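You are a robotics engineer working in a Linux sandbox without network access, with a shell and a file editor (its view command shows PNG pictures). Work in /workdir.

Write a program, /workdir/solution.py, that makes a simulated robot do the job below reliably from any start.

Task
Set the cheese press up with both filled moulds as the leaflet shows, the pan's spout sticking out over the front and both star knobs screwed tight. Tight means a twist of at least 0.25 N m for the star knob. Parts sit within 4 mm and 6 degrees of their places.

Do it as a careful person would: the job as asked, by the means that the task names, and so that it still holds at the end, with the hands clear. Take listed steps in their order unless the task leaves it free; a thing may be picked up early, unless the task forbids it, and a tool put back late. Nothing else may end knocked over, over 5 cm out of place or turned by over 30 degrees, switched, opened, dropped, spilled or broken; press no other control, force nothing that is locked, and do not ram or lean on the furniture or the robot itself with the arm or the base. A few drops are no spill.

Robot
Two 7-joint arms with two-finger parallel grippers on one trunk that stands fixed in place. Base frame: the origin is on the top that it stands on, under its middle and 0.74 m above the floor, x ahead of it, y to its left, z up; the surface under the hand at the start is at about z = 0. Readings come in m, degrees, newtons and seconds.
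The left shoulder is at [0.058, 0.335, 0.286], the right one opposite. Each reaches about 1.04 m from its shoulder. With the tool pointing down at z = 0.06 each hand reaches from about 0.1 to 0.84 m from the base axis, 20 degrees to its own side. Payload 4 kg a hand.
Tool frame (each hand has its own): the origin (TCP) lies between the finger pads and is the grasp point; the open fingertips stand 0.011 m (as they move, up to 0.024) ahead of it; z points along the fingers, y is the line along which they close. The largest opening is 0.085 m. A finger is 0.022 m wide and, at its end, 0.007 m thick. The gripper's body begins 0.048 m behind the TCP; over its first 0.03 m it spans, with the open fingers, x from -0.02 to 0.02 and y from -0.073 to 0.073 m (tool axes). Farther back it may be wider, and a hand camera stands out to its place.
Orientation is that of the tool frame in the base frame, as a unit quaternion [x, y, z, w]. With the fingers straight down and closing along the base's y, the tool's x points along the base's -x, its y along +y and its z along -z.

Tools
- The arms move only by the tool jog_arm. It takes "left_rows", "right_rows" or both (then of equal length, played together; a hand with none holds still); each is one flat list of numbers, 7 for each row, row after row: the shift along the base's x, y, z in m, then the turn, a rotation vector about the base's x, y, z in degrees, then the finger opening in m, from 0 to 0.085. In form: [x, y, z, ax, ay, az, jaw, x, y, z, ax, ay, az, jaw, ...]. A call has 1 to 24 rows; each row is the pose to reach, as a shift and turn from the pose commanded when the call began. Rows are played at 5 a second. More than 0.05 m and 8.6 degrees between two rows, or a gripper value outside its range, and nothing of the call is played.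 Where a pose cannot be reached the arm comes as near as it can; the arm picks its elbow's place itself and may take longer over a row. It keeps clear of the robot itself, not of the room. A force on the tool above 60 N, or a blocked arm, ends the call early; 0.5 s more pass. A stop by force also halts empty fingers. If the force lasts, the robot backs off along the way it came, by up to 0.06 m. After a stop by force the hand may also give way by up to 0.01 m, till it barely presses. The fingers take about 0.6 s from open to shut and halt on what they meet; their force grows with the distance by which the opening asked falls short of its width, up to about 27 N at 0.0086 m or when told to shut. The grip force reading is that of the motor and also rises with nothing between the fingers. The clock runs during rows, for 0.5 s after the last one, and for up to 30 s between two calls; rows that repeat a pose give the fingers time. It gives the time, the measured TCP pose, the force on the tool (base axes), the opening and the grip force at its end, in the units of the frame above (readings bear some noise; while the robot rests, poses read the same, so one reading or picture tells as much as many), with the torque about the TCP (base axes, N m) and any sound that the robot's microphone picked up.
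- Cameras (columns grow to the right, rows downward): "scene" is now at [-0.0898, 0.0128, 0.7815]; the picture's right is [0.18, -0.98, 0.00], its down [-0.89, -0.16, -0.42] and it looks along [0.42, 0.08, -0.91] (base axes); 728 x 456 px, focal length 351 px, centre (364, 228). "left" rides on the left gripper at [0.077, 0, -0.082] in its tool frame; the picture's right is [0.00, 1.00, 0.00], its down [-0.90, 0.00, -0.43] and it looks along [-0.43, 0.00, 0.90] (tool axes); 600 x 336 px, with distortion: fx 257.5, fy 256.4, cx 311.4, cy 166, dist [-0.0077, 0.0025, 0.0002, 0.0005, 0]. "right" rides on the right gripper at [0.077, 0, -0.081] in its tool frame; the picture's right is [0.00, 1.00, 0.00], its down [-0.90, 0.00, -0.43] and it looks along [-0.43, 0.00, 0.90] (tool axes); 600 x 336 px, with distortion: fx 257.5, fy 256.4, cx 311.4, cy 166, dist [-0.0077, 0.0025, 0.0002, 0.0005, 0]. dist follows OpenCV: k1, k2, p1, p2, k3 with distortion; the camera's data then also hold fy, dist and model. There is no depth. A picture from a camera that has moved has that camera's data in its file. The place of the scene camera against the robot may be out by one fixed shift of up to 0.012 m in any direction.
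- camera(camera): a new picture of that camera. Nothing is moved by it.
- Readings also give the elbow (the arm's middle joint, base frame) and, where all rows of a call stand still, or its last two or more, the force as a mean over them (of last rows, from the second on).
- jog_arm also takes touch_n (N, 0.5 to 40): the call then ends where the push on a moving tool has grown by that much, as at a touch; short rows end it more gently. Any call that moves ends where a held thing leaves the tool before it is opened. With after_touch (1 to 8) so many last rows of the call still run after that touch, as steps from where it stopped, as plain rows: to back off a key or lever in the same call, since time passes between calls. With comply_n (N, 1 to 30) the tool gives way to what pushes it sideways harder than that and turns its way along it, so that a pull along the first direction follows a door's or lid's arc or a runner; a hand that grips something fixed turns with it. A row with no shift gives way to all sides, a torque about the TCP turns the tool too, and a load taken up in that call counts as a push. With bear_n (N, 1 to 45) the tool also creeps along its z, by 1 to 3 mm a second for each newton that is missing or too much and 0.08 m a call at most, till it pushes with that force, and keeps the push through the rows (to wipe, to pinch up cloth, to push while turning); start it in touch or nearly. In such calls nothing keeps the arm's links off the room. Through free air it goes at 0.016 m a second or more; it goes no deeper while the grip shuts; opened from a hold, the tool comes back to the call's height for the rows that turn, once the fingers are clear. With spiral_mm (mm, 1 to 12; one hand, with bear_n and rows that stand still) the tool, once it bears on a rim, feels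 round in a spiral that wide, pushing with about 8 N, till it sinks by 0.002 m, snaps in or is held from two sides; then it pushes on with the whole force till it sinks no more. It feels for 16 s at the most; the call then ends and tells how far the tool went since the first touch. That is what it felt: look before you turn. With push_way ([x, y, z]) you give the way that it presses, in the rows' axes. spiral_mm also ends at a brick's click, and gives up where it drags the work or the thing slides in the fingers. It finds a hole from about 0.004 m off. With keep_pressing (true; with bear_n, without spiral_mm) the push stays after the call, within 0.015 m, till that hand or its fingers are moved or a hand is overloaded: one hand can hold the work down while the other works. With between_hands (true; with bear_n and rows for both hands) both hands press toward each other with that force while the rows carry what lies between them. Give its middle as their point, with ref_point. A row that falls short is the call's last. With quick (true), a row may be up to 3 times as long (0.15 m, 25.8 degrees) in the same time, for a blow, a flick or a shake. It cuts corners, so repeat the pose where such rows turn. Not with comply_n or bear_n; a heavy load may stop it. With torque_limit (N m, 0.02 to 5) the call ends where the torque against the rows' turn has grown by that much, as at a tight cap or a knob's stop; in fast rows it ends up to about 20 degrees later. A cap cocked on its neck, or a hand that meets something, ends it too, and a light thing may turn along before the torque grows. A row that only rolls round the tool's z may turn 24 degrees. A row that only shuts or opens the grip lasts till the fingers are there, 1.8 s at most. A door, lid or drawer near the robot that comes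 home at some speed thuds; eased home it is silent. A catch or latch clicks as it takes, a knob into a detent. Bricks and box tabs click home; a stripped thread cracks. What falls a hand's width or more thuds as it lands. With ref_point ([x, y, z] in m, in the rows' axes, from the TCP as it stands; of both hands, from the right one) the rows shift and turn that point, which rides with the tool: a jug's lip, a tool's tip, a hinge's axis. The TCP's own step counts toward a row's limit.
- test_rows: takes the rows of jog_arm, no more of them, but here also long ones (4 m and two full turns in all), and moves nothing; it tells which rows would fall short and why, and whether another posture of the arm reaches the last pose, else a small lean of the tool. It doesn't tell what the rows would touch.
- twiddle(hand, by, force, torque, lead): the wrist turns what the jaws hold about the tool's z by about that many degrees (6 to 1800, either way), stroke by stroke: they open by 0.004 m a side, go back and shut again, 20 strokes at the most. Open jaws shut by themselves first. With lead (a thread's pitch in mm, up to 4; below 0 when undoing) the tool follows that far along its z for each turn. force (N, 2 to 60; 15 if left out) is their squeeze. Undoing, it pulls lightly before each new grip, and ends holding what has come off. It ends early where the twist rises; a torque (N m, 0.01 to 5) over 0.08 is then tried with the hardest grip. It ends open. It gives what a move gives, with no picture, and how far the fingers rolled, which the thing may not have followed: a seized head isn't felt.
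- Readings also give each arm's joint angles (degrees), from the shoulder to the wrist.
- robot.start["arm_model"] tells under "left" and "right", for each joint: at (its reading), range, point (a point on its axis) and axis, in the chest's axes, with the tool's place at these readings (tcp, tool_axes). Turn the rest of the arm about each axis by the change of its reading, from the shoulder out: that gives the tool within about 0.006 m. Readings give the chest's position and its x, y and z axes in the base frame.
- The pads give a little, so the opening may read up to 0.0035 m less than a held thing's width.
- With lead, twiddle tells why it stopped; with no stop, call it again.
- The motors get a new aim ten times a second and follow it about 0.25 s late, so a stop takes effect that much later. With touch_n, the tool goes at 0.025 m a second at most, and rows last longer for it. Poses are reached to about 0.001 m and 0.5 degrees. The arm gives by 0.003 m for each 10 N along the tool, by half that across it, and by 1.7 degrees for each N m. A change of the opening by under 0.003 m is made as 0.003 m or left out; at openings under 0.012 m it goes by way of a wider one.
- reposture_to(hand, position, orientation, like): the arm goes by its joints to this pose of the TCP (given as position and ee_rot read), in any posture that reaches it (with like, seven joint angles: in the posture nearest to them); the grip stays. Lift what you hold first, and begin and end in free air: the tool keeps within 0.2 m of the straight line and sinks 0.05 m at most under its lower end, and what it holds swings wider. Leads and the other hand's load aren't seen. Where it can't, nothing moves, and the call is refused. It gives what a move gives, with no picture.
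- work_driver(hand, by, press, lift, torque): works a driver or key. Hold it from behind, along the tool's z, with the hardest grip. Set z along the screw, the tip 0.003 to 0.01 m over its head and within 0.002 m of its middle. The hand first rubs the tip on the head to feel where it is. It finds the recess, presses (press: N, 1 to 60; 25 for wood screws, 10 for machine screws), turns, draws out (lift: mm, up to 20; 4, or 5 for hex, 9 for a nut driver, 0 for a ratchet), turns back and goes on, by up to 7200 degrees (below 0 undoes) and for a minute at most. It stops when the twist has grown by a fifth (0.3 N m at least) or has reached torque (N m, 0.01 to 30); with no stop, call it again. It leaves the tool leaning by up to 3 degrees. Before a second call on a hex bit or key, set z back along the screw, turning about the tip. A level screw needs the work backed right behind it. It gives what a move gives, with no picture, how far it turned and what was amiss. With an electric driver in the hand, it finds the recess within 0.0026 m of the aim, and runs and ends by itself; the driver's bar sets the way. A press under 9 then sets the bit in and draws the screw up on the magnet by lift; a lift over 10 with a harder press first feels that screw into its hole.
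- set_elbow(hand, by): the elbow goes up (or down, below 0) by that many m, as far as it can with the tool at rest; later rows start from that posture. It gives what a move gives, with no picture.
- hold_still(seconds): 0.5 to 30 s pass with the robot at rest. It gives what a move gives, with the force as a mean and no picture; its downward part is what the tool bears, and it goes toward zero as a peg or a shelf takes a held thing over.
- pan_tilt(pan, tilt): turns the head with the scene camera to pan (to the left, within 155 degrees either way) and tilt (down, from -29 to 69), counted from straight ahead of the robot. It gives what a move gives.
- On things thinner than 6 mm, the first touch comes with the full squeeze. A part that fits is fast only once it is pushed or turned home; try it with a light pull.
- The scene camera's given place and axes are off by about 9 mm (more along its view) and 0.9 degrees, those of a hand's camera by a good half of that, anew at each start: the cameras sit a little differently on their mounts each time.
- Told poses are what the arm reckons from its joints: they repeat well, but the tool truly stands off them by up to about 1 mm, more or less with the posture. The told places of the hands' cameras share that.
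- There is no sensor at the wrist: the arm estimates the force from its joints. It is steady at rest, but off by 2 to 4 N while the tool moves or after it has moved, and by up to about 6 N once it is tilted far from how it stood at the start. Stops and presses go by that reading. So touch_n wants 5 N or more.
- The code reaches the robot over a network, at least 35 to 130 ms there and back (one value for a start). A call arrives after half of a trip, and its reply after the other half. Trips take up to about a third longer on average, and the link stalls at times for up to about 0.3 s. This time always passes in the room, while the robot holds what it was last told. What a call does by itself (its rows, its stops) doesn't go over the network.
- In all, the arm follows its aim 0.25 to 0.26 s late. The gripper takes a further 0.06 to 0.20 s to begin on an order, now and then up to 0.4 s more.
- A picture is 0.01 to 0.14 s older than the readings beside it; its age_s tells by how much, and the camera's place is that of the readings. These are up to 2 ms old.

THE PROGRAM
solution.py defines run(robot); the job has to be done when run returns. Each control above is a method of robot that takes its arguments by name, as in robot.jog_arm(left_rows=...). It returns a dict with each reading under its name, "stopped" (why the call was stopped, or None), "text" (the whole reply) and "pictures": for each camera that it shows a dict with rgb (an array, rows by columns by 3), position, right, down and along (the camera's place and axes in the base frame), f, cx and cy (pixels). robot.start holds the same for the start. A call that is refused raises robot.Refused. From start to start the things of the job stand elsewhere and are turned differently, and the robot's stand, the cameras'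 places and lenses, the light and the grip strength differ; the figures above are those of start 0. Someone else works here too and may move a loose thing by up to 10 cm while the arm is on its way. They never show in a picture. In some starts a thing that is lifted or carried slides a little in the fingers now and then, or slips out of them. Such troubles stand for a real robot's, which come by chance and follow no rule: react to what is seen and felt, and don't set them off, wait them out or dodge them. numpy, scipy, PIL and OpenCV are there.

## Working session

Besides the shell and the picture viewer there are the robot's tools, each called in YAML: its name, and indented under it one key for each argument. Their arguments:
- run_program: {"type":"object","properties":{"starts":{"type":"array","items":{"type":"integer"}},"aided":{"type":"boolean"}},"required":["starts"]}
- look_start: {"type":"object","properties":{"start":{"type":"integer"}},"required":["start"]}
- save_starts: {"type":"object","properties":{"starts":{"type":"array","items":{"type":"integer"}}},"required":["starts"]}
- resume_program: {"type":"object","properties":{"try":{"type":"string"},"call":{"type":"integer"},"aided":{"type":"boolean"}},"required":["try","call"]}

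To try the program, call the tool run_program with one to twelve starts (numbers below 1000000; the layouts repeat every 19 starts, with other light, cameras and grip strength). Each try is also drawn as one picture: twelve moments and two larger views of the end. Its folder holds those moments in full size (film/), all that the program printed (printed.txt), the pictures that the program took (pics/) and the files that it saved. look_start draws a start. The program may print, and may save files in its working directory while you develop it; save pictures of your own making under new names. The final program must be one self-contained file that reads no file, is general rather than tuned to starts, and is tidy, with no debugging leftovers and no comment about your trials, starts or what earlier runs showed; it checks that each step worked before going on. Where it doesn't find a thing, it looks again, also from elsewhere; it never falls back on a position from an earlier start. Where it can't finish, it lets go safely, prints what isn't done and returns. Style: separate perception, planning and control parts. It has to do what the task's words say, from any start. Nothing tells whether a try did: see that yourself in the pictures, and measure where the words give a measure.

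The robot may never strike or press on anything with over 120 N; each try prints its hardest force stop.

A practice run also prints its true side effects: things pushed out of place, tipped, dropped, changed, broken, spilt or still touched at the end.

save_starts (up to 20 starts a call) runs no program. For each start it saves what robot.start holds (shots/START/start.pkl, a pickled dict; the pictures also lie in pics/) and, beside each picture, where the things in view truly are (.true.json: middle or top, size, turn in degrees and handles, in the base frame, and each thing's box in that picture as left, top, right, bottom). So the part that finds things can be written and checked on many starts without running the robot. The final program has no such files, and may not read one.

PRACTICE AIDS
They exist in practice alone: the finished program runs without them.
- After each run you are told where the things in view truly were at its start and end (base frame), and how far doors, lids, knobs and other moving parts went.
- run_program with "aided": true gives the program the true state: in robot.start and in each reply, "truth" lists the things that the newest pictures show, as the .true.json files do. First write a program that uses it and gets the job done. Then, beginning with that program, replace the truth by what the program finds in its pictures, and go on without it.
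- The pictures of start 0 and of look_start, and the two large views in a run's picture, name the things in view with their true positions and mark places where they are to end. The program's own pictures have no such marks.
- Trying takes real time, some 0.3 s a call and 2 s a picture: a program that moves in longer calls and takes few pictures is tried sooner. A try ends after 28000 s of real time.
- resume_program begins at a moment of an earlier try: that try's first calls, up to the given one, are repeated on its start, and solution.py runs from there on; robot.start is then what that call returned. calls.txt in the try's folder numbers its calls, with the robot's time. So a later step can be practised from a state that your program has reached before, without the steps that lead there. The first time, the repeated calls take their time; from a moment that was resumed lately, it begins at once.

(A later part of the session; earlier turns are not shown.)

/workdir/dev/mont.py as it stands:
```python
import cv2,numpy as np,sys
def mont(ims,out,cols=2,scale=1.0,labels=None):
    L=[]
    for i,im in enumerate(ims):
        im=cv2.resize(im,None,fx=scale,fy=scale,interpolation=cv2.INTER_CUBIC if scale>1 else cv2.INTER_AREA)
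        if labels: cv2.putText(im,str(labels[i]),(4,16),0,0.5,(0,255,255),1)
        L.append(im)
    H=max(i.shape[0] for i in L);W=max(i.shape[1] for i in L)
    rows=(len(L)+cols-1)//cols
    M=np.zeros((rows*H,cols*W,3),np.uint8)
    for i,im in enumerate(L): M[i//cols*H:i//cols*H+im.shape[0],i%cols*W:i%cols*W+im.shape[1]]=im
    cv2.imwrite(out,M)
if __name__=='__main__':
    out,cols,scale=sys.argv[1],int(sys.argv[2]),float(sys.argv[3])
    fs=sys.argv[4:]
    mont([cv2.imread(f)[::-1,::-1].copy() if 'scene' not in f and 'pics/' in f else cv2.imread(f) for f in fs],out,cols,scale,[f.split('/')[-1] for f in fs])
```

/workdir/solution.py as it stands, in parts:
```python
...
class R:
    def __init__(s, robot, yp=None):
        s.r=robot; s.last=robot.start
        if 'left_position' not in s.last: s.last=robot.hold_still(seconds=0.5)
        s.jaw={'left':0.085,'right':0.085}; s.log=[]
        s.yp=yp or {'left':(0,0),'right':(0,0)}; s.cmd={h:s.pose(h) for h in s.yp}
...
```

View /workdir/v/a.png

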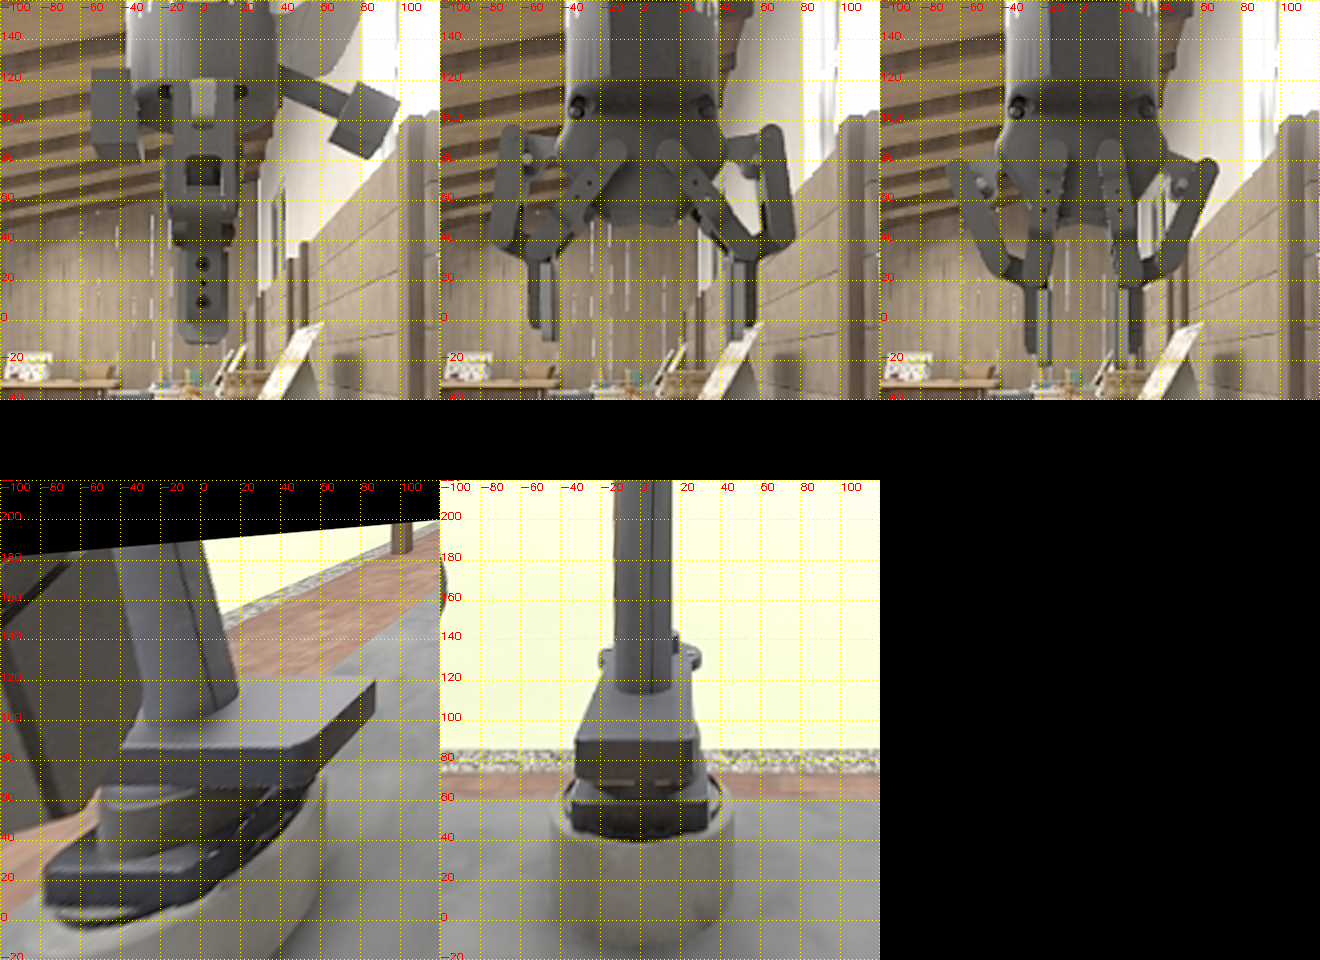

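View /workdir/v/b.png

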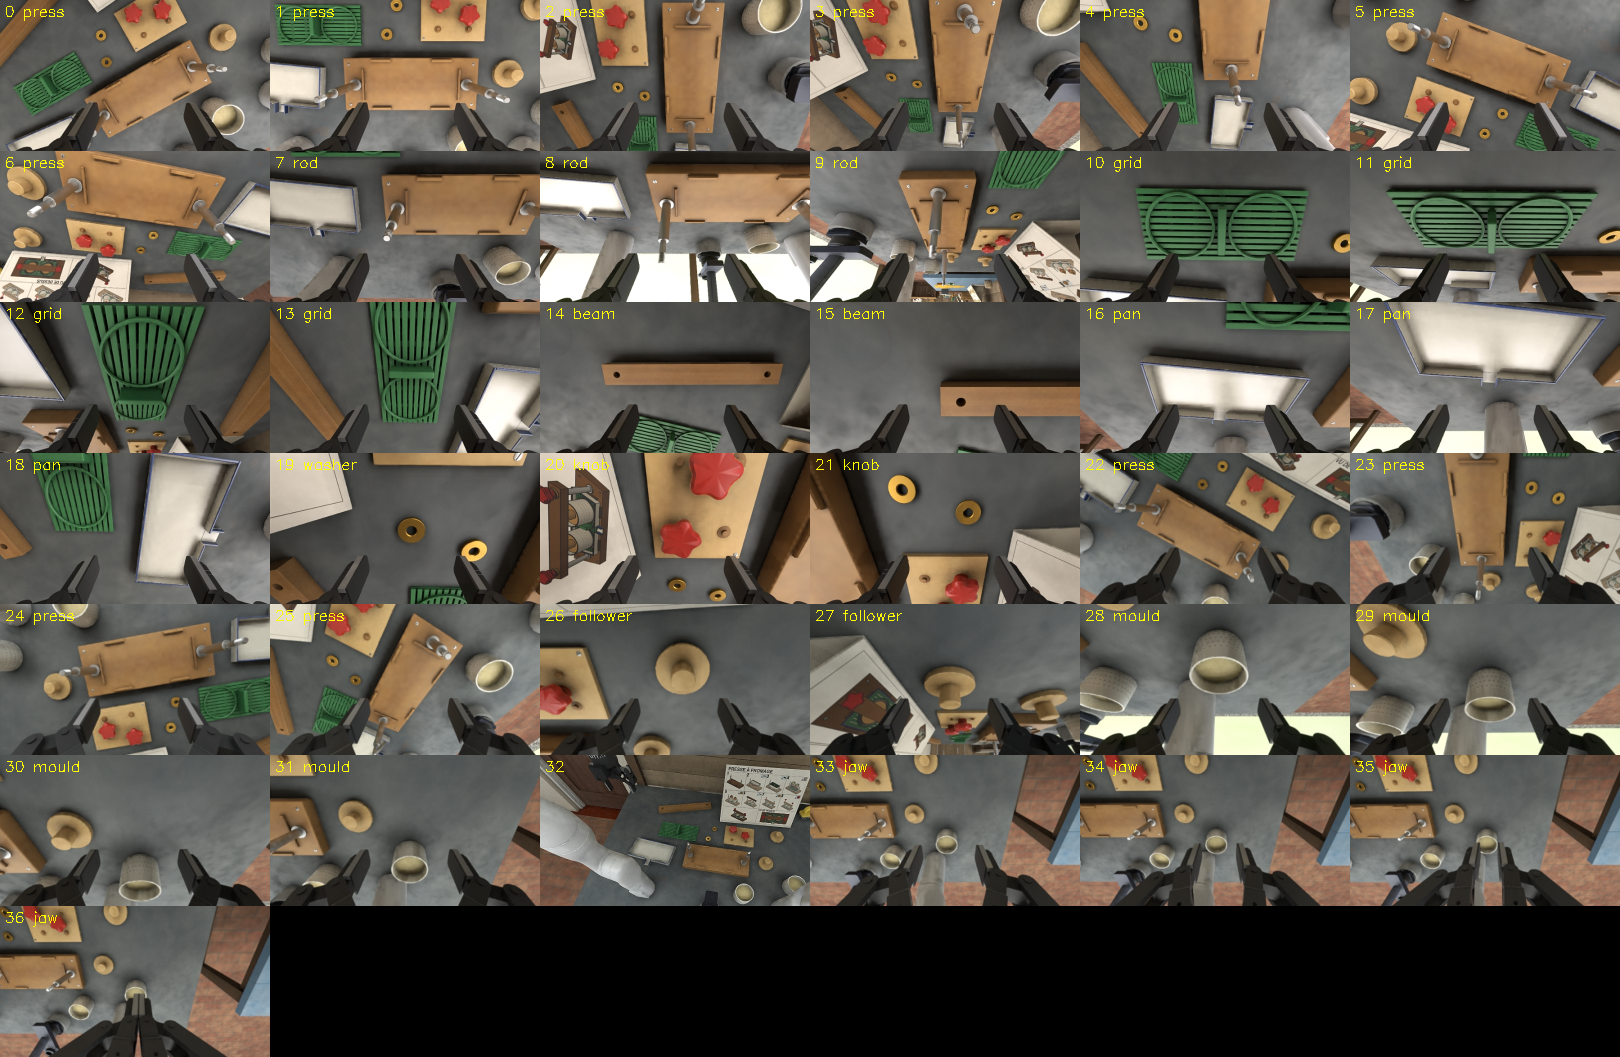

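```bash
cd /workdir; cat > src/a_geometry.py <<'E'
"""Sets a cheese press up: pan, grid, moulds, followers, beam, washers and star knobs.

Lengths are in millimetres, angles in degrees, poses are 4x4 matrices in the base frame.
The parts of this file: geometry, models, perception, planning, control, and the job itself.
"""

import itertools
from dataclasses import dataclass, field

import cv2
import numpy as np
from scipy import ndimage
from scipy.spatial.transform import Rotation

# ======================================================================================
# Geometry
# ======================================================================================

UP = np.array([0.0, 0.0, 1.0])


def frame(at=(0, 0, 0), yaw=0.0, tilt=(0, 0, 0)):
    """The pose that is turned by yaw about z, then by the rotation vector tilt, and lies at `at`."""
    cos, sin = np.cos(np.radians(yaw)), np.sin(np.radians(yaw))
    pose = np.eye(4)
    pose[:3, :3] = cv2.Rodrigues(np.radians(np.asarray(tilt, float)))[0] @ [[cos, -sin, 0], [sin, cos, 0], [0, 0, 1]]
    pose[:3, 3] = at
    return pose


def inverse(pose):
    return np.linalg.inv(pose)


def carry(pose, points):
    """Points given in the frame `pose`, in that frame's parent."""
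    return np.asarray(points, float) @ pose[:3, :3].T + pose[:3, 3]


def nudged(pose, shift=(0, 0, 0), turn=(0, 0, 0)):
    """The pose shifted, and turned about its own origin, along the base's axes."""
    result = frame(tilt=turn) @ pose
    result[:3, 3] = pose[:3, 3] + shift
    return result


def raised(pose, by):
    return nudged(pose, UP * by)


def turn_between(start, end):
    """The rotation vector, in the base's axes, that turns one pose into the other."""
    return Rotation.from_matrix(end[:3, :3] @ start[:3, :3].T).as_rotvec(degrees=True)


def tilt_from(start, end):
    """The shortest rotation vector that takes one direction to another."""
    axis = np.cross(start, end)
    return unit(axis) * np.degrees(np.arctan2(length(axis), np.dot(start, end)))


def tilt_of(pose):
    return np.degrees(np.arccos(np.clip(pose[2, 2], -1, 1)))


def yaw_of(pose):
    """The turn about z that is left when the pose's tilt is taken out."""
    return bearing(nudged(pose, turn=tilt_from(pose[:3, 2], UP))[:3, 0])


def bearing(vector):
    return np.degrees(np.arctan2(vector[..., 1], vector[..., 0]))


def wrapped(angle):
    return (angle + 180.0) % 360.0 - 180.0


def length(vectors):
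    return np.linalg.norm(vectors, axis=-1)


def unit(vectors):
    return vectors / (length(vectors)[..., None] + 1e-12)


def apart(one, other):
    """The horizontal distance between two poses."""
    return length(one[:2, 3] - other[:2, 3])


def lattice(*axes):
    return np.stack(np.meshgrid(*axes, indexing="ij"), axis=-1)


def ring(radius, count, centre=(0, 0)):
    angles = np.linspace(0, 2 * np.pi, count, endpoint=False)
    return np.reshape(radius, (-1, 1)) * np.column_stack([np.cos(angles), np.sin(angles)]) + centre


def stroke(start, end, spacing):
    """Points along a straight line, without its ends."""
    count = max(1, round(length(np.subtract(end, start)) / spacing))
    return np.linspace(start, end, 2 * count + 1)[1::2]


def corners(half_x, half_y):
    """The corners of a rectangle, anticlockwise, with the first one repeated."""
    return [(half_x, -half_y), (half_x, half_y), (-half_x, half_y), (-half_x, -half_y), (half_x, -half_y)]


def border(half_x, half_y, spacing):
    return np.vstack([stroke(a, b, spacing) for a, b in itertools.pairwise(corners(half_x, half_y))])


def at_height(points, z):
    return np.column_stack([points, np.full(len(points), z, float)])


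@dataclass
class Solid:
    """A box, or a cylinder along the z axis of its pose."""

    pose: np.ndarray
    half: np.ndarray
    round: bool = False

    def moved(self, pose):
        return Solid(pose @ self.pose, self.half, self.round)

    def grown(self, by):
        return Solid(self.pose, np.maximum(self.half + by, 0.1), self.round)

    def span(self, start, way):
        """For the rays start + t * way: t where they enter and where they leave (less, if they miss)."""
        start = (start - self.pose[:3, 3]) @ self.pose[:3, :3]
        way = way @ self.pose[:3, :3]
        way = np.where(np.abs(way) < 1e-7, 1e-7, way)
        one, other = (-self.half - start) / way, (self.half - start) / way
        enter, leave = np.minimum(one, other).max(-1), np.maximum(one, other).min(-1)
        if self.round:
            a, b = (way[..., :2] ** 2).sum(-1), (way[..., :2] * start[..., :2]).sum(-1)
            square = b * b - a * ((start[..., :2] ** 2).sum(-1) - self.half[0] ** 2)
            root = np.sqrt(np.maximum(square, 0))
            enter = np.maximum(enter, (-b - root) / a)
            leave = np.where(square > 0, np.minimum(leave, (root - b) / a), -np.inf)
        return enter, leave

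    def skin(self, spacing):
        """Points all over the surface."""
        steps = [np.linspace(-1, 1, int(np.ceil(2 * half / spacing)) + 1) for half in self.half]
        points = lattice(*steps).reshape(-1, 3)
        points = points[np.abs(points).max(1) > 0.999]
        if self.round:
            points[:, :2] = unit(points[:, :2]) * np.abs(points[:, :2]).max(1, keepdims=True)
        return carry(self.pose, points * self.half)


def box(x, y, z):
    limits = np.sort(np.array([x, y, z], float))
    return Solid(frame(limits.mean(1)), np.diff(limits)[:, 0] / 2)


def cylinder(radius, z, centre=(0, 0)):
    return Solid(frame((*centre, np.mean(z))), np.array([radius, radius, abs(z[1] - z[0]) / 2]), True)


def rod(radius, start, end):
    way = np.subtract(end, start)
    pose = frame(np.add(start, end) / 2, tilt=tilt_from(UP, way))
    return Solid(pose, np.array([radius, radius, length(way) / 2 + radius / 2]), True)


def hidden(points, eye, solids):
    """Which of the points lie behind one of the solids, seen from the eye."""
    ways = points - eye
    result = np.zeros(points.shape[:-1], bool)
    for solid in solids:
        enter, leave = solid.span(eye, ways)
        result |= (enter < leave) & (enter < 1) & (leave > 0)
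    return result


E
cat > src/b_models.py <<'E'
# ======================================================================================
# Models of the things and of the robot
# ======================================================================================

# Mixes of red, green and blue in which a material is lighter than what borders on it.
WARM = np.array([1.0, 0.0, -1.0])
GREENISH = np.array([-1.2, 1.8, -0.6])
REDDISH = np.array([0.7, -0.7, 0.0])
PALE = np.array([0.0, 0.15, 0.45])
BLUISH = np.array([-2.0, 0.0, 2.0])
INKY = np.array([-1.0, -0.2, 0.8])

# Colours as ranges of log(red / green), log(green / blue) and log(brightness), with the table as zero.
COLOURS = {
    "wood": ((0.15, 0.60), (0.27, 1.50), (-1.0, 9.0)),
    "brass": ((0.00, 0.50), (0.53, 2.50), (-1.0, 9.0)),
    "curd": ((-0.03, 0.17), (0.17, 0.55), (0.0, 9.0)),
    "white": ((-0.08, 0.12), (-0.08, 0.16), (0.4, 9.0)),
    "green": ((-2.00, -0.22), (0.12, 1.50), (-2.0, 9.0)),
    "red": ((0.68, 3.00), (-0.30, 0.50), (-1.3, 9.0)),
}


@dataclass
class Wall:
    """An upright wall of a thing, as points along its outline; its upper and lower edges show in pictures."""

    outline: np.ndarray
    outward: np.ndarray
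    z: tuple
    tint: np.ndarray
    foot: bool = True
    radius: float = 0.0

    def edges(self, eye):
        """Points on the edges that face the eye: (points, directions along, directions across, is it a crease)."""
        outward = at_height(self.outward, 0)
        along = np.cross(UP, outward)
        side_shows = ((eye[:2] - self.outline) * self.outward).sum(1) > 0
        found = []
        for z, sign in [(self.z[1], 1), (self.z[0], -1)][: 1 + self.foot]:
            points = at_height(self.outline, z)
            if (eye[2] - z) * sign > 0:
                found.append((points, along, outward, side_shows))
            else:
                across = np.tile(UP * sign, (side_shows.sum(), 1))
                found.append((points[side_shows], along[side_shows], across, np.zeros(len(across), bool)))
        if 0 < 1.5 * self.radius < length(eye[:2]):
            for sign in (1, -1):
                side = frame(yaw=bearing(eye) + sign * np.degrees(np.arccos(self.radius / length(eye[:2]))))[:3, 0]
                points = stroke(*(side * self.radius + UP * z for z in self.z), 4)
                ones = np.ones((len(points), 1))
                found.append((points, ones * UP, ones * side, np.zeros(len(points), bool)))
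        return [np.concatenate(column) for column in zip(*found)]


def straight_wall(path, z, tint, foot=True, spacing=6):
    """A wall along a path that has the material on its left."""
    outline, outward = [], []
    for start, end in itertools.pairwise(path):
        points = stroke(start, end, spacing)
        outline.append(points)
        outward.append(np.tile(unit(np.array([end[1] - start[1], start[0] - end[0]], float)), (len(points), 1)))
    return Wall(np.vstack(outline), np.vstack(outward), z, tint, foot)


def round_wall(radius, z, tint, foot=True):
    count = int(np.clip(2.4 * radius, 32, 64))
    return Wall(ring(radius, count), ring(1, count), z, tint, foot, radius)


def hole_wall(radius, z, tint, centre=(0, 0)):
    count = int(np.clip(2.4 * radius, 16, 64))
    return Wall(ring(radius, count, centre), -ring(1, count), z, tint, foot=False)


def star_wall(z, tint):
    outline = ring(STAR[0] + STAR[1] * np.cos(5 * np.linspace(0, 2 * np.pi, 60, endpoint=False)), 60)
    along = unit(np.roll(outline, -1, axis=0) - np.roll(outline, 1, axis=0))
    return Wall(outline, along @ [[0, -1], [1, 0]], z, tint)


@dataclass
class Pattern:
    """How a thing shows from above: points that have its colour, and points round it that have not."""

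    colour: str
    inside: np.ndarray
    outside: np.ndarray
    cell: float
    yaws: tuple = (0,)


@dataclass(eq=False)
class Kind:
    """A kind of thing in its own frame, which has its origin under the middle and x along the long side."""

    name: str
    solids: list
    walls: list
    pattern: Pattern
    size: float
    alike: list = field(default_factory=lambda: [np.eye(4)])


def slab_pattern(colour, half_x, half_y, z, cell, yaws):
    inset = 1.6 * cell
    inside = np.vstack([border(half_x - inset, half_y - inset, 5 * cell), stroke((-half_x, 0), (half_x, 0), 50)])
    outside = border(half_x + 2 * cell, half_y + 2 * cell, 4 * cell)
    return Pattern(colour, at_height(inside, z), at_height(outside, z), cell, tuple(yaws))


POST_X, POST_TOP, MOULD_X = 140.0, 156.0, 56.0
STAR = (22.25, 2.75)
SIDES = (1, -1)
HALF_TURNS = [frame(), frame(yaw=180)]

PRESS = Kind(
    "press",
    [box((-170, 170), (-68, 68), (0, 30))]
    + [cylinder(9, (30, 119), (s * POST_X, 0)) for s in SIDES]
    + [cylinder(5, (119, POST_TOP), (s * POST_X, 0)) for s in SIDES]
    + [box((s * 118.5, s * 124.5), (-40, 40), (30, 36)) for s in SIDES]
    + [box((s * 51, s * 101), (t * 58.5, t * 64.5), (30, 36)) for s in SIDES for t in SIDES],
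    [straight_wall(corners(170, 68), (0, 30), WARM)],
    slab_pattern("wood", 170, 68, 30, 8, range(0, 180, 4)),
    size=183,
)

PAN_RIM = [(13, -84), (13, -56), *corners(116, 56)[:4], (-13, -56), (-13, -84)]
PAN_LINING = [(-10, -84), (-10, -53), *corners(113, 53)[3::-1], (10, -53), (10, -84)]
PAN = Kind(
    "whey pan",
    [box((-116, 116), (-56, 56), (0, 4)), box((-116, 116), (53, 56), (0, 22)), box((-13, 13), (-84, -56), (0, 4))]
    + [box((s * 113, s * 116), (-56, 56), (0, 22)) for s in SIDES]
    + [box((s * 10, s * 116), (-56, -53), (0, 22)) for s in SIDES]
    + [box((s * 10, s * 13), (-84, -56), (0, 22)) for s in SIDES],
    [straight_wall(PAN_RIM, (0, 22), BLUISH, False, 4), straight_wall(PAN_LINING, (4, 22), INKY, False, 4)],
    slab_pattern("white", 112, 52, 12, 6, range(0, 180, 5)),
    size=129,
)

GRID = Kind(
    "draining grid",
    [box((-111.5, 111.5), (-51.5, 51.5), (0, 6)), box((-5, 5), (-30, 30), (6, 30))],
    [straight_wall(corners(111.5, 51.5), (0, 6), GREENISH, spacing=4)],
    slab_pattern("green", 111.5, 51.5, 6, 5, range(0, 180, 4)),
    size=123,
    alike=HALF_TURNS,
)

MOULD = Kind(
    "cheese mould",
    [cylinder(42, (0, 62))],
    [round_wall(42, (0, 62), PALE), hole_wall(39, (38, 62), PALE)],
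    Pattern("curd", at_height(np.vstack([ring(8, 4), ring(24, 12)]), 38), at_height(ring(54, 16), 38), 4),
    size=42,
)

FOLLOWER = Kind(
    "follower",
    [cylinder(37.5, (0, 12)), cylinder(15, (12, 40))],
    [round_wall(37.5, (0, 12), WARM), round_wall(15, (12, 40), WARM, foot=False)],
    Pattern("wood", at_height(np.vstack([ring(10, 4), ring(30, 16)]), 12), at_height(ring(46, 20), 12), 4),
    size=37.5,
)

BEAM = Kind(
    "beam",
    [box((-165, 165), (-20, 20), (0, 22))],
    [straight_wall(corners(165, 20), (0, 22), WARM, spacing=4)]
    + [hole_wall(6, (0, 22), WARM, (s * POST_X, 0)) for s in SIDES],
    slab_pattern("wood", 165, 20, 18, 6, range(0, 180, 3)),
    size=166,
    alike=HALF_TURNS,
)

WASHER = Kind(
    "washer",
    [cylinder(14.5, (0, 6))],
    [round_wall(14.5, (0, 6), WARM), hole_wall(5.6, (0, 6), WARM)],
    Pattern("brass", at_height(ring(10, 12), 6), at_height(np.vstack([ring(21, 12), ring(1, 3)]), 6), 2.5),
    size=14.5,
)

KNOB = Kind(
    "star knob",
    [cylinder(11, (0, 14)), cylinder(19, (14, 28))],
    [star_wall((14, 28), REDDISH), round_wall(11, (0, 14), REDDISH)],
    Pattern("red", at_height(np.vstack([ring(5, 4), ring(15, 10)]), 26), at_height(ring(33, 12), 26), 3),
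    size=25,
    alike=[frame(yaw=72 * lobe) for lobe in range(5)],
)

PEG_BOARD = Kind(
    "peg board",
    [box((-70, 70), (-50, 50), (0, 8))],
    [straight_wall(corners(70, 50), (0, 8), WARM)],
    slab_pattern("wood", 70, 50, 8, 5, range(0, 180, 6)),
    size=86,
)

LEAFLET_SLOPE = frame((0, 0, 132.5), tilt=(54.5, 0, 0))


@dataclass
class LeaningWall:
    """A wall whose own frame is tilted within the thing."""

    wall: Wall
    pose: np.ndarray

    @property
    def tint(self):
        return self.wall.tint

    def edges(self, eye):
        points, along, across, crease = self.wall.edges(carry(inverse(self.pose), eye))
        return carry(self.pose, points), along @ self.pose[:3, :3].T, across @ self.pose[:3, :3].T, crease


LEAFLET = Kind(
    "leaflet",
    [box((-210, 210), (-161, 161), (-2, 2)).moved(LEAFLET_SLOPE)],
    [LeaningWall(straight_wall(corners(210, 161), (-2, 2), PALE, False, 12), LEAFLET_SLOPE)],
    Pattern(
        "white",
        carry(LEAFLET_SLOPE, at_height(lattice(np.linspace(-195, 195, 7), [-145, -50, 50]).reshape(-1, 2), 0)),
        carry(LEAFLET_SLOPE, at_height([(x, -185) for x in range(-200, 201, 50)]
                                       + [(s * 232, y) for s in SIDES for y in (-145, -50, 50)], 0)),
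        8,
        tuple(range(-130, -49, 4)),
    ),
    size=230,
)


@dataclass(eq=False)
class Thing:
    kind: Kind
    pose: np.ndarray

    @property
    def at(self):
        return self.pose[:3, 3]

    @property
    def solids(self):
        return [solid.moved(self.pose) for solid in self.kind.solids]


HANDS = {"left": 1, "right": -1}
SHOULDERS = {hand: np.array([59.0, side * 333.0, 286.0]) for hand, side in HANDS.items()}
UPPER_ARM, FOREARM, WRIST_TO_TCP = 421.0, 314.0, 309.5
WIDEST = 85.0

ROBOT_STAND = [
    cylinder(47, (0, 60)),
    box((-50, 66), (-30, 30), (60, 106)),
    rod(24, (-8, 0, 110), (-95, 0, 620)),
    *(cylinder(52, (0, 300), (60, side * 330)) for side in SIDES),
]


def tip_reach(opening):
    """How far the fingertips stand ahead of the TCP."""
    return np.sqrt(57.0**2 - (opening / 2 - 5) ** 2) - 32.0


def finger_solids(opening):
    """The two fingers with their links, in the tool frame."""
    gap, tip = opening / 2, tip_reach(opening)
    return [
        solid
        for s in SIDES
        for solid in (
            box((-11, 11), (s * gap, s * (gap + 7)), (tip - 38, tip)),
            box((-11, 11), (s * (gap + 7), s * (gap + 13.5)), (tip - 42, tip - 6)),
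            box((-14, 14), (s * gap, s * (gap + 34)), (tip - 58, tip - 38)),
            box((-20, 20), (0, s * (gap / 2 + 56)), (-98, tip - 58)),
        )
    ]


HAND_BODY = [
    cylinder(40, (-160, -78)),
    box((-56, -30), (-22, 22), (-127, -79)),
    cylinder(48, (-340, -160)),
    box((30, 95), (-47, 47), (-205, -150)),
]
HAND_CAMERA = box((38, 101), (-23, 23), (-128, -78))


def hand_solids(opening):
    return finger_solids(opening) + HAND_BODY + [HAND_CAMERA]


def wrist_of(tool):
    return tool[..., :3, 3] - WRIST_TO_TCP * tool[..., :3, 2]


def arm_solids(hand, elbow, tool):
    return [rod(62, SHOULDERS[hand], elbow), rod(56, elbow, wrist_of(tool))]


E
cat > src/c_perception.py <<'E'
# ======================================================================================
# Perception
# ======================================================================================

WORK_AREA = ((20.0, 800.0), (-720.0, 780.0))

# How far a pose may be from its first guess: shifts along x, y, z and turns about them.
FIXED = np.zeros(6)
LEVEL = np.array([30, 30, 0, 0, 0, 30.0])
FREE = np.array([30, 30, 15, 25, 25, 30.0])
HELD = np.array([6, 1.0, 4, 1.0, 8, 1.5])
MOUNT_ERROR = np.array([6, 6, 8, 0.7, 0.7, 0.7])
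POSTURE_ERROR = np.array([0.6, 0.6, 0.4, 0.08, 0.08, 0.08])

COARSE = (14, 10, 7, 5, 3, 2, 2)
FINE = (7, 5, 3, 2, 2)
WEAKEST_EDGE = 0.035


@dataclass(eq=False)
class Camera:
    """What is learnt about a camera: the error of its mount, and the colour that the table has in it."""

    mount: np.ndarray = field(default_factory=lambda: np.zeros(6))
    greys: list = field(default_factory=list)


class View:
    """A picture without distortion and colour cast, with the pose it was taken from."""

    def __init__(self, camera, picture, robot_solids):
        self.camera = camera
        self.robot_solids = [solid.grown(2.5) for solid in robot_solids]
        self.slack = np.zeros(6)
        self.told = frame(np.array(picture["position"]) * 1000)
        axes = np.column_stack([picture["right"], picture["down"], picture["along"]])
        self.told[:3, :3] = Rotation.from_matrix(axes).as_matrix()
        self.focal = np.array([picture["f"], picture.get("fy", picture["f"])])
        self.centre = np.array([picture["cx"], picture["cy"]]) - 0.5
        image = np.asarray(picture["rgb"], np.float32)
        self.size = np.array(image.shape[1::-1])
        if "dist" in picture:
            lens = np.array([[self.focal[0], 0, self.centre[0]], [0, self.focal[1], self.centre[1]], [0, 0, 1]])
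            maps = cv2.initUndistortRectifyMap(lens, np.array(picture["dist"]), None, lens, self.size, cv2.CV_32FC1)
            image = cv2.remap(image, *maps, cv2.INTER_CUBIC, borderMode=cv2.BORDER_REPLICATE)
        self.image = np.maximum(cv2.GaussianBlur(image, (0, 0), 0.6), 0)
        self.image /= self._table_colour()
        self._colours = {}

    def _table_colour(self):
        """The table is the commonest dull grey; its hue is pooled over all pictures of the camera."""
        points = lattice(np.arange(80, 720, 8), np.arange(-520, 520, 8), [0.0]).reshape(-1, 3)
        pixels, shown = self.project(points)
        shown[shown] = ~hidden(points[shown], self.pose[:3, 3], self.robot_solids)
        colours = self.image[pixels[shown, 1].astype(int), pixels[shown, 0].astype(int)]
        colours = colours[(np.ptp(colours, axis=1) < 0.25 * colours.max(1)) & (colours.mean(1) > 25)]
        if len(colours) > 100:
            colours = colours[colours.mean(1) < 1.6 * np.percentile(colours.mean(1), 25)]
            self.camera.greys.append(np.median(colours, axis=0))
        greys = np.array(self.camera.greys or [np.full(3, 85.0)])
        hue = np.median(greys / greys.mean(1, keepdims=True), axis=0)
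        return (hue * np.mean([greys[-1].mean(), np.median(greys.mean(1))])).astype(np.float32)

    @property
    def pose(self):
        error = self.camera.mount + self.slack
        return self.told @ frame(error[:3], tilt=error[3:])

    def project(self, points):
        """The pixels of points, and whether they are in the picture."""
        local = carry(inverse(self.pose), points)
        pixels = local[..., :2] / np.maximum(local[..., 2:], 1.0) * self.focal + self.centre
        return pixels, (local[..., 2] > 20) & (pixels > 2).all(-1) & (pixels < self.size - 3).all(-1)

    def rays(self, pixels):
        flat = (pixels - self.centre) / self.focal
        return np.concatenate([flat, np.ones_like(flat[..., :1])], axis=-1) @ self.pose[:3, :3].T

    def colour(self, name):
        """How well each pixel fits a colour, from 0 to 1."""
        if name not in self._colours:
            red, green, blue = np.log(self.image + 0.04).transpose(2, 0, 1)
            result = np.float32(1)
            for value, (low, high) in zip((red - green, green - blue, np.log(self.image.mean(2) + 0.04)), COLOURS[name]):
                result = result * np.clip(0.5 + np.minimum(value - low, high - value) / 0.08, 0, 1)
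            self._colours[name] = result.astype(np.float32)
        return self._colours[name]

    def open_pixels(self, solids):
        """1 for the pixels that show neither the robot nor one of the solids, else 0."""
        pixels = lattice(np.arange(2, self.size[1], 4), np.arange(2, self.size[0], 4))[..., ::-1]
        eye, rays = self.pose[:3, 3], self.rays(pixels)
        covered = hidden(eye + 2000 * rays, eye, self.robot_solids + solids)
        return cv2.resize(np.float32(~ndimage.binary_dilation(covered)), self.size, interpolation=cv2.INTER_NEAREST)


def sample(image, pixels):
    pixels = np.clip(pixels, -10, 5000).astype(np.float32)
    return cv2.remap(image, pixels[..., 0], pixels[..., 1], cv2.INTER_LINEAR, borderMode=cv2.BORDER_REPLICATE)


# ---- Fitting models to the edges in pictures -----------------------------------------


class Edges:
    """The edges of a thing that should show in a view, and where the picture has them."""

    def __init__(self, thing, view, others):
        self.thing, self.view = thing, view
        eye = view.pose[:3, 3]
        columns = []
        for wall in thing.kind.walls:
            edges = wall.edges(carry(inverse(thing.pose), eye))
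            columns.append((*edges, np.tile(wall.tint, (len(edges[0]), 1))))
        points, along, across, crease, tints = (np.concatenate(column) for column in zip(*columns))
        placed = carry(thing.pose, points)
        shown = view.project(placed)[1]
        if shown.any():
            own = [solid.grown(-0.6) for solid in thing.solids] if thing.kind is not MOULD else []
            shown[shown] = ~hidden(placed[shown], eye, view.robot_solids + others + own)
        self.points, self.along, self.across, self.tints = points[shown], along[shown], across[shown], tints[shown]
        self.weights = np.where(crease[shown], 0.3, 1.0)

    def search(self, reach):
        """Looks across each edge, up to `reach` pixels either way, for the step in colour."""
        pixels, ahead, aside = (
            self.view.project(carry(self.thing.pose, self.points + 0.1 * way))[0] for way in (0, self.along, self.across)
        )
        along = unit(ahead - pixels)
        normals = along @ [[0, -1], [1, 0]]
        self.normals = normals * np.where(((aside - pixels) * normals).sum(1) < 0, -1, 1)[:, None]
        offsets = np.arange(-reach - 1.5, reach + 1.51, 0.5)
        line = pixels[:, None] + self.normals[:, None] * offsets[:, None]
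        profile = sum(sample(self.view.image, line + step * along[:, None]) for step in (-1, 0, 1)) / 3
        profile = np.einsum("nkc,nc->nk", profile, self.tints)
        fall = (profile[:, :-4] - profile[:, 4:]) / 2
        before, middle, after = fall[:, :-2], fall[:, 1:-1], fall[:, 2:]
        offsets = offsets[3:-3]
        peaks = (middle >= before) & (middle > after) & (middle > WEAKEST_EDGE)
        merit = peaks * np.sqrt(np.abs(middle)) * np.exp(-0.7 * (offsets / reach) ** 2)
        best = np.arange(len(pixels)), merit.argmax(1)
        bend = np.minimum(before[best] - 2 * middle[best] + after[best], -1e-6)
        offset = offsets[best[1]] + np.clip(0.25 * (before[best] - after[best]) / bend, -0.25, 0.25)
        self.found = merit[best] > 0
        self.targets = pixels + self.normals * offset[:, None]

    def misfit(self):
        """Pixels from each model edge to the one found, the points, and pixels gained per mm that they move."""
        pose = self.view.pose
        placed = carry(self.thing.pose, self.points)
        local = carry(inverse(pose), placed)
        flat = local[:, :2] / local[:, 2:]
        slope = self.normals * self.view.focal / local[:, 2:]
        slope = np.column_stack([slope, -(slope * flat).sum(1)]) @ pose[:3, :3].T
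        return ((self.targets - flat * self.view.focal - self.view.centre) * self.normals).sum(1), placed, slope

    def hits(self):
        misfit, _, slope = self.misfit()
        return self.weights * self.found * (np.abs(misfit) < np.maximum(1.2, 0.7 * length(slope)))


@dataclass
class Match:
    """How much of a thing's edges should have shown, and how much of it did."""

    expected: float = 0.0
    found: float = 0.0

    @property
    def share(self):
        return self.found / (self.expected + 6.0)

    @property
    def good(self):
        return self.share > 0.5


def fit(freedom, views, scenery=(), reaches=FINE, axes=np.eye(3), mounts=False, postures=False):
    """Adjusts poses till the models' edges lie on those in the views; gives a Match for each thing.

    `freedom` tells for each thing how far it may go along `axes`. With `mounts` the cameras' mounts are
    adjusted too, with `postures` the small error of each single view. `scenery` may hide edges.
    """
    spreads = dict(freedom)
    spreads.update({view.camera: MOUNT_ERROR for view in views if mounts})
    spreads.update({view: POSTURE_ERROR for view in views if postures})
    slots = {owner: np.arange(6) + 6 * index for index, owner in enumerate(spreads)}
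    spread = np.concatenate(list(spreads.values()))
    free = spread > 0
    state = np.concatenate([getattr(owner, "mount", getattr(owner, "slack", FIXED)) for owner in spreads])
    everything = set(scenery) | set(freedom)
    for reach in reaches:
        all_edges = []
        for thing in freedom:
            others = [solid.grown(0.5) for other in everything - {thing} for solid in other.solids]
            all_edges += [edges for view in views if len((edges := Edges(thing, view, others)).points)]
        for edges in all_edges:
            edges.search(reach)
        for _ in range(3 if free.any() else 0):
            stiffness = np.diag(1 / np.maximum(spread, 1e-3) ** 2)
            pull = -stiffness @ state
            for edges in all_edges:
                slot, rows, misfit = _equations(edges, slots, axes)
                weights = edges.weights * edges.found / (1 + (misfit / max(0.5, reach / 4)) ** 2)
                stiffness[np.ix_(slot, slot)] += rows.T @ (rows * weights[:, None])
                pull[slot] += rows.T @ (misfit * weights)
            step = np.zeros(len(state))
            step[free] = np.linalg.solve(stiffness[np.ix_(free, free)], pull[free])
            state += step
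            for owner, slot in slots.items():
                if isinstance(owner, Thing):
                    owner.pose = nudged(owner.pose, axes @ step[slot[:3]], axes @ step[slot[3:]])
                else:
                    setattr(owner, "mount" if isinstance(owner, Camera) else "slack", state[slot].copy())
    matches = {thing: Match() for thing in freedom}
    for edges in all_edges:
        matches[edges.thing].expected += edges.weights.sum()
        matches[edges.thing].found += edges.hits().sum()
    return matches


def _equations(edges, slots, axes):
    """The unknowns that bear on some edges, how the edges move with them, and how far they are off."""
    misfit, points, slope = edges.misfit()
    eye = edges.view.pose
    slot, rows = [], []
    for owner, pivot, basis, sign in (
        (edges.thing, edges.thing.at, axes, 1),
        (edges.view.camera, eye[:3, 3], eye[:3, :3], -1),
        (edges.view, eye[:3, 3], eye[:3, :3], -1),
    ):
        if owner in slots:
            slot.append(slots[owner])
            rows += [sign * slope @ basis, sign * np.radians(np.cross(points - pivot, slope)) @ basis]
    return np.concatenate(slot), np.hstack(rows), misfit


def best_fit(kind, poses, views, scenery, freedom=LEVEL, reaches=FINE, axes=np.eye(3)):
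    """Fits from each of several first guesses; gives the thing that fits best and its Match."""
    results = []
    for pose in poses:
        thing = Thing(kind, pose)
        results.append((thing, fit({thing: freedom}, views, scenery, reaches, axes)[thing]))
    return max(results, key=lambda result: result[1].share)


# ---- Searching for things by their colour --------------------------------------------


def colour_plan(views, masks, colour, xs, ys, z):
    """A colour's share in each cell of a level plane, from all views; nearer ones count more."""
    points = lattice(xs, ys, [z])[:, :, 0]
    total, weight = np.full(points.shape[:2], 0.25e-3), np.full(points.shape[:2], 1e-3)
    for view, mask in zip(views, masks):
        pixels, shown = view.project(points)
        nearness = shown * sample(mask, pixels) * (view.focal[0] / length(points - view.pose[:3, 3])) ** 2
        total += nearness * sample(view.colour(colour), pixels)
        weight += nearness
    return total / weight


def suspects(kind, views, screens=(), area=WORK_AREA, base=0.0, count=4):
    """The poses, standing at the height `base` within the area, where a kind's pattern fits best."""
    pattern = kind.pattern
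    points = np.vstack([pattern.inside, pattern.outside])
    signs = np.concatenate([np.full(len(part), sign / len(part)) for part, sign in
                            ((pattern.inside, 1), (pattern.outside, -1))])
    rim = int(length(points[:, :2]).max() / pattern.cell) + 1
    xs, ys = (np.arange(low - rim * pattern.cell, high + rim * pattern.cell, pattern.cell) for low, high in area)
    solids = [solid.grown(4) for thing in screens for solid in thing.solids]
    masks = [view.open_pixels(solids) for view in views]
    plans = {z: colour_plan(views, masks, pattern.colour, xs, ys, z + base) for z in set(points[:, 2])}
    scores = np.zeros((len(pattern.yaws), len(xs) - 2 * rim, len(ys) - 2 * rim))
    for score, yaw in zip(scores, pattern.yaws):
        cells = rim + np.rint(carry(frame(yaw=yaw), points)[:, :2] / pattern.cell).astype(int)
        for (i, j), z, sign in zip(cells, points[:, 2], signs):
            score += sign * plans[z][i : i + score.shape[0], j : j + score.shape[1]]
    best = scores.max(0)
    peaks = np.argwhere((best == ndimage.maximum_filter(best, 9)) & (best > 0.12))
    poses = []
    for i, j in sorted(peaks, key=lambda peak: -best[tuple(peak)]):
        pose = frame((xs[rim + i], ys[rim + j], base), pattern.yaws[scores[:, i, j].argmax()])
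        if len(poses) < count and all(apart(pose, other) > 5 * pattern.cell for other in poses):
            poses.append(pose)
    return poses


E
cat > dev/build.py <<'E'
import glob,sys
src=''.join(open(f).read() for f in sorted(glob.glob('/workdir/src/*.py')))
open('/workdir/dev/sol.py','w').write(src)
extra=''.join(open('/workdir/dev/'+f).read() for f in sys.argv[1:] if f!='final')
if len(sys.argv)>1: open('/workdir/solution.py','w').write(src+extra)
E
cat > dev/tools.py <<'E'
import sys,pickle,json,time
sys.path.insert(0,'/workdir/dev')
from sol import *
import sol
from mont import mont
np.set_printoptions(suppress=True,linewidth=170,precision=2)
def tool_pose(r,h):
    T=frame(np.array(r[h+'_position'])*1000); T[:3,:3]=Rotation.from_quat(r[h+'_ee_rot']).as_matrix(); return T
def rsolids(r,cam):
    S=list(ROBOT_STAND)
    for h in HANDS:
        T=tool_pose(r,h); w=r[h+'_gripper_width']*1000
        S+=[s.moved(T) for s in (finger_solids(w) if h==cam else hand_solids(w))]+arm_solids(h,np.array(r[h+'_elbow'])*1000,T)
    return S
def overlay(view,things,sc=2,crop=None,scenery=()):
    im=np.clip(view.image[:,:,::-1]*85,0,255).astype(np.uint8)
    im=cv2.resize(im,None,fx=sc,fy=sc,interpolation=cv2.INTER_CUBIC); P=[]
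    for t in things:
        e=Edges(t,view,[s.grown(.5) for o in set(things)|set(scenery) if o is not t for s in o.solids])
        if not len(e.points): continue
        e.search(2); h=e.hits(); uv=view.project(carry(t.pose,e.points))[0]; P.append(uv)
        for u,k in zip((uv+.5)*sc-.5,h):
            cv2.circle(im,(int(u[0]*8),int(u[1]*8)),6,(0,255,0) if k==1 else (255,255,0) if k>0 else (255,0,255),-1,cv2.LINE_AA,3)
    if crop and P:
        uv=np.vstack(P); a=np.clip(((uv.min(0)-crop)*sc).astype(int),0,None); b=((uv.max(0)+crop)*sc).astype(int); im=im[a[1]:b[1],a[0]:b[0]]
    return im
def show(T): return f"({T[0,3]:.1f},{T[1,3]:.1f},{T[2,3]:.1f}) yaw {yaw_of(T):.1f} tilt {tilt_of(T):.1f}"
def load_log(path,cams):
    return [View(cams[c],r['pictures'][c],rsolids(rd,c)) for t,c,r,rd in pickle.load(open(path,'rb'))]
E
cat > dev/p1.py <<'E'
from tools import *
ims=[]
for s in range(19):
    st=pickle.load(open(f'shots/{s}/start.pkl','rb'))
    V=[View(Camera(),p,rsolids(st,c)) for c,p in st['pictures'].items()]
    t0=time.time(); out=[]; TH=[]
    for k in (LEAFLET,PRESS):
        P=suspects(k,V,TH,count=2)
        t,m=best_fit(k,P,V[:1],TH,reaches=COARSE); TH.append(t)
        out.append(f"{k.name} {show(P[0])} -> {show(t.pose)} {m.share:.2f}")
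    print(s,*out,round(time.time()-t0,1))
    if s in(3,8,16): ims+= [overlay(v,TH,1) for v in V]
mont(ims,'v/a.png',3)
E
python dev/build.py; python dev/p1.py
```

```text
0 leaflet (628.0,-184.0,0.0) yaw -86.0 tilt 0.0 -> (635.5,-183.0,0.0) yaw -87.0 tilt 0.0 0.68 press (260.0,0.0,0.0) yaw 88.0 tilt 0.0 -> (261.8,8.3,0.0) yaw 91.1 tilt 0.0 0.92 0.6
1 leaflet (676.0,-200.0,0.0) yaw -90.0 tilt 0.0 -> (657.7,-182.7,0.0) yaw -93.1 tilt 0.0 0.56 press (308.0,-48.0,0.0) yaw 92.0 tilt 0.0 -> (300.3,-48.5,0.0) yaw 89.2 tilt 0.0 0.50 0.6
2 leaflet (676.0,-120.0,0.0) yaw -94.0 tilt 0.0 -> (658.0,-117.4,0.0) yaw -93.0 tilt 0.0 0.79 press (300.0,56.0,0.0) yaw 88.0 tilt 0.0 -> (302.2,58.1,0.0) yaw 89.8 tilt 0.0 0.88 0.6
3 leaflet (676.0,96.0,0.0) yaw -94.0 tilt 0.0 -> (689.2,79.1,0.0) yaw -89.0 tilt 0.0 0.47 press (324.0,248.0,0.0) yaw 88.0 tilt 0.0 -> (336.8,241.4,0.0) yaw 90.5 tilt 0.0 0.95 0.6
4 leaflet (684.0,-208.0,0.0) yaw -90.0 tilt 0.0 -> (685.3,-208.5,0.0) yaw -92.0 tilt 0.0 0.63 press (308.0,-48.0,0.0) yaw 92.0 tilt 0.0 -> (315.1,-29.6,0.0) yaw 88.4 tilt 0.0 0.86 0.6
5 leaflet (676.0,-192.0,0.0) yaw -94.0 tilt 0.0 -> (678.6,-187.9,0.0) yaw -91.2 tilt 0.0 0.83 press (300.0,-40.0,0.0) yaw 92.0 tilt 0.0 -> (303.7,-34.0,0.0) yaw 88.9 tilt 0.0 0.93 0.6
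6 leaflet (668.0,64.0,0.0) yaw -86.0 tilt 0.0 -> (685.3,70.0,0.0) yaw -89.2 tilt 0.0 0.61 press (308.0,248.0,0.0) yaw 92.0 tilt 0.0 -> (314.3,252.7,0.0) yaw 90.2 tilt 0.0 0.91 0.6
7 leaflet (668.0,-80.0,0.0) yaw -86.0 tilt 0.0 -> (688.6,-107.3,0.0) yaw -87.1 tilt 0.0 0.66 press (324.0,48.0,0.0) yaw 92.0 tilt 0.0 -> (330.1,38.0,0.0) yaw 89.7 tilt 0.0 0.93 0.6
8 leaflet (668.0,-296.0,0.0) yaw -86.0 tilt 0.0 -> (674.6,-314.4,0.0) yaw -86.8 tilt 0.0 0.65 press (308.0,-152.0,0.0) yaw 88.0 tilt 0.0 -> (308.3,-150.8,0.0) yaw 89.5 tilt 0.0 0.94 0.6
9 leaflet (612.0,104.0,0.0) yaw -94.0 tilt 0.0 -> (605.1,119.6,0.0) yaw -95.9 tilt 0.0 0.63 press (252.0,200.0,0.0) yaw 88.0 tilt 0.0 -> (253.6,206.9,0.0) yaw 90.9 tilt 0.0 0.59 0.6
10 leaflet (684.0,-296.0,0.0) yaw -94.0 tilt 0.0 -> (666.0,-287.9,0.0) yaw -91.6 tilt 0.0 0.80 press (292.0,-152.0,0.0) yaw 92.0 tilt 0.0 -> (303.3,-150.8,0.0) yaw 90.2 tilt 0.0 0.91 0.6
11 leaflet (700.0,-48.0,0.0) yaw -94.0 tilt 0.0 -> (679.6,-30.0,0.0) yaw -90.9 tilt 0.0 0.71 press (308.0,56.0,0.0) yaw 88.0 tilt 0.0 -> (312.2,63.8,0.0) yaw 89.9 tilt 0.0 0.92 0.6
12 leaflet (676.0,56.0,0.0) yaw -90.0 tilt 0.0 -> (685.8,70.6,0.0) yaw -91.0 tilt 0.0 0.64 press (316.0,152.0,0.0) yaw 88.0 tilt 0.0 -> (321.7,160.8,0.0) yaw 89.4 tilt 0.0 0.94 0.6
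13 leaflet (668.0,-208.0,0.0) yaw -98.0 tilt 0.0 -> (671.1,-213.8,0.0) yaw -88.9 tilt 0.0 0.34 press (308.0,-40.0,0.0) yaw 92.0 tilt 0.0 -> (317.7,-39.9,0.0) yaw 90.4 tilt 0.0 0.88 0.6
14 leaflet (660.0,120.0,0.0) yaw -94.0 tilt 0.0 -> (666.5,119.6,0.0) yaw -92.8 tilt 0.0 0.69 press (308.0,248.0,0.0) yaw 92.0 tilt 0.0 -> (312.4,256.6,0.0) yaw 90.3 tilt 0.0 0.85 0.6
15 leaflet (660.0,-88.0,0.0) yaw -90.0 tilt 0.0 -> (669.4,-98.8,0.0) yaw -88.2 tilt 0.0 0.60 press (316.0,56.0,0.0) yaw 92.0 tilt 0.0 -> (315.1,42.0,0.0) yaw 90.5 tilt 0.0 0.89 0.6
16 leaflet (668.0,96.0,0.0) yaw -90.0 tilt 0.0 -> (656.1,85.8,0.0) yaw -89.9 tilt 0.0 0.77 press (300.0,256.0,0.0) yaw 88.0 tilt 0.0 -> (299.7,225.5,0.0) yaw 89.8 tilt 0.0 0.77 0.6
17 leaflet (692.0,-80.0,0.0) yaw -86.0 tilt 0.0 -> (706.9,1.1,0.0) yaw -90.4 tilt 0.0 0.62 press (316.0,56.0,0.0) yaw 92.0 tilt 0.0 -> (323.1,44.4,0.0) yaw 89.6 tilt 0.0 0.77 0.6
18 leaflet (660.0,-96.0,0.0) yaw -90.0 tilt 0.0 -> (666.8,-100.4,0.0) yaw -87.2 tilt 0.0 0.81 press (308.0,48.0,0.0) yaw 92.0 tilt 0.0 -> (312.9,55.7,0.0) yaw 90.8 tilt 0.0 0.70 0.6
```

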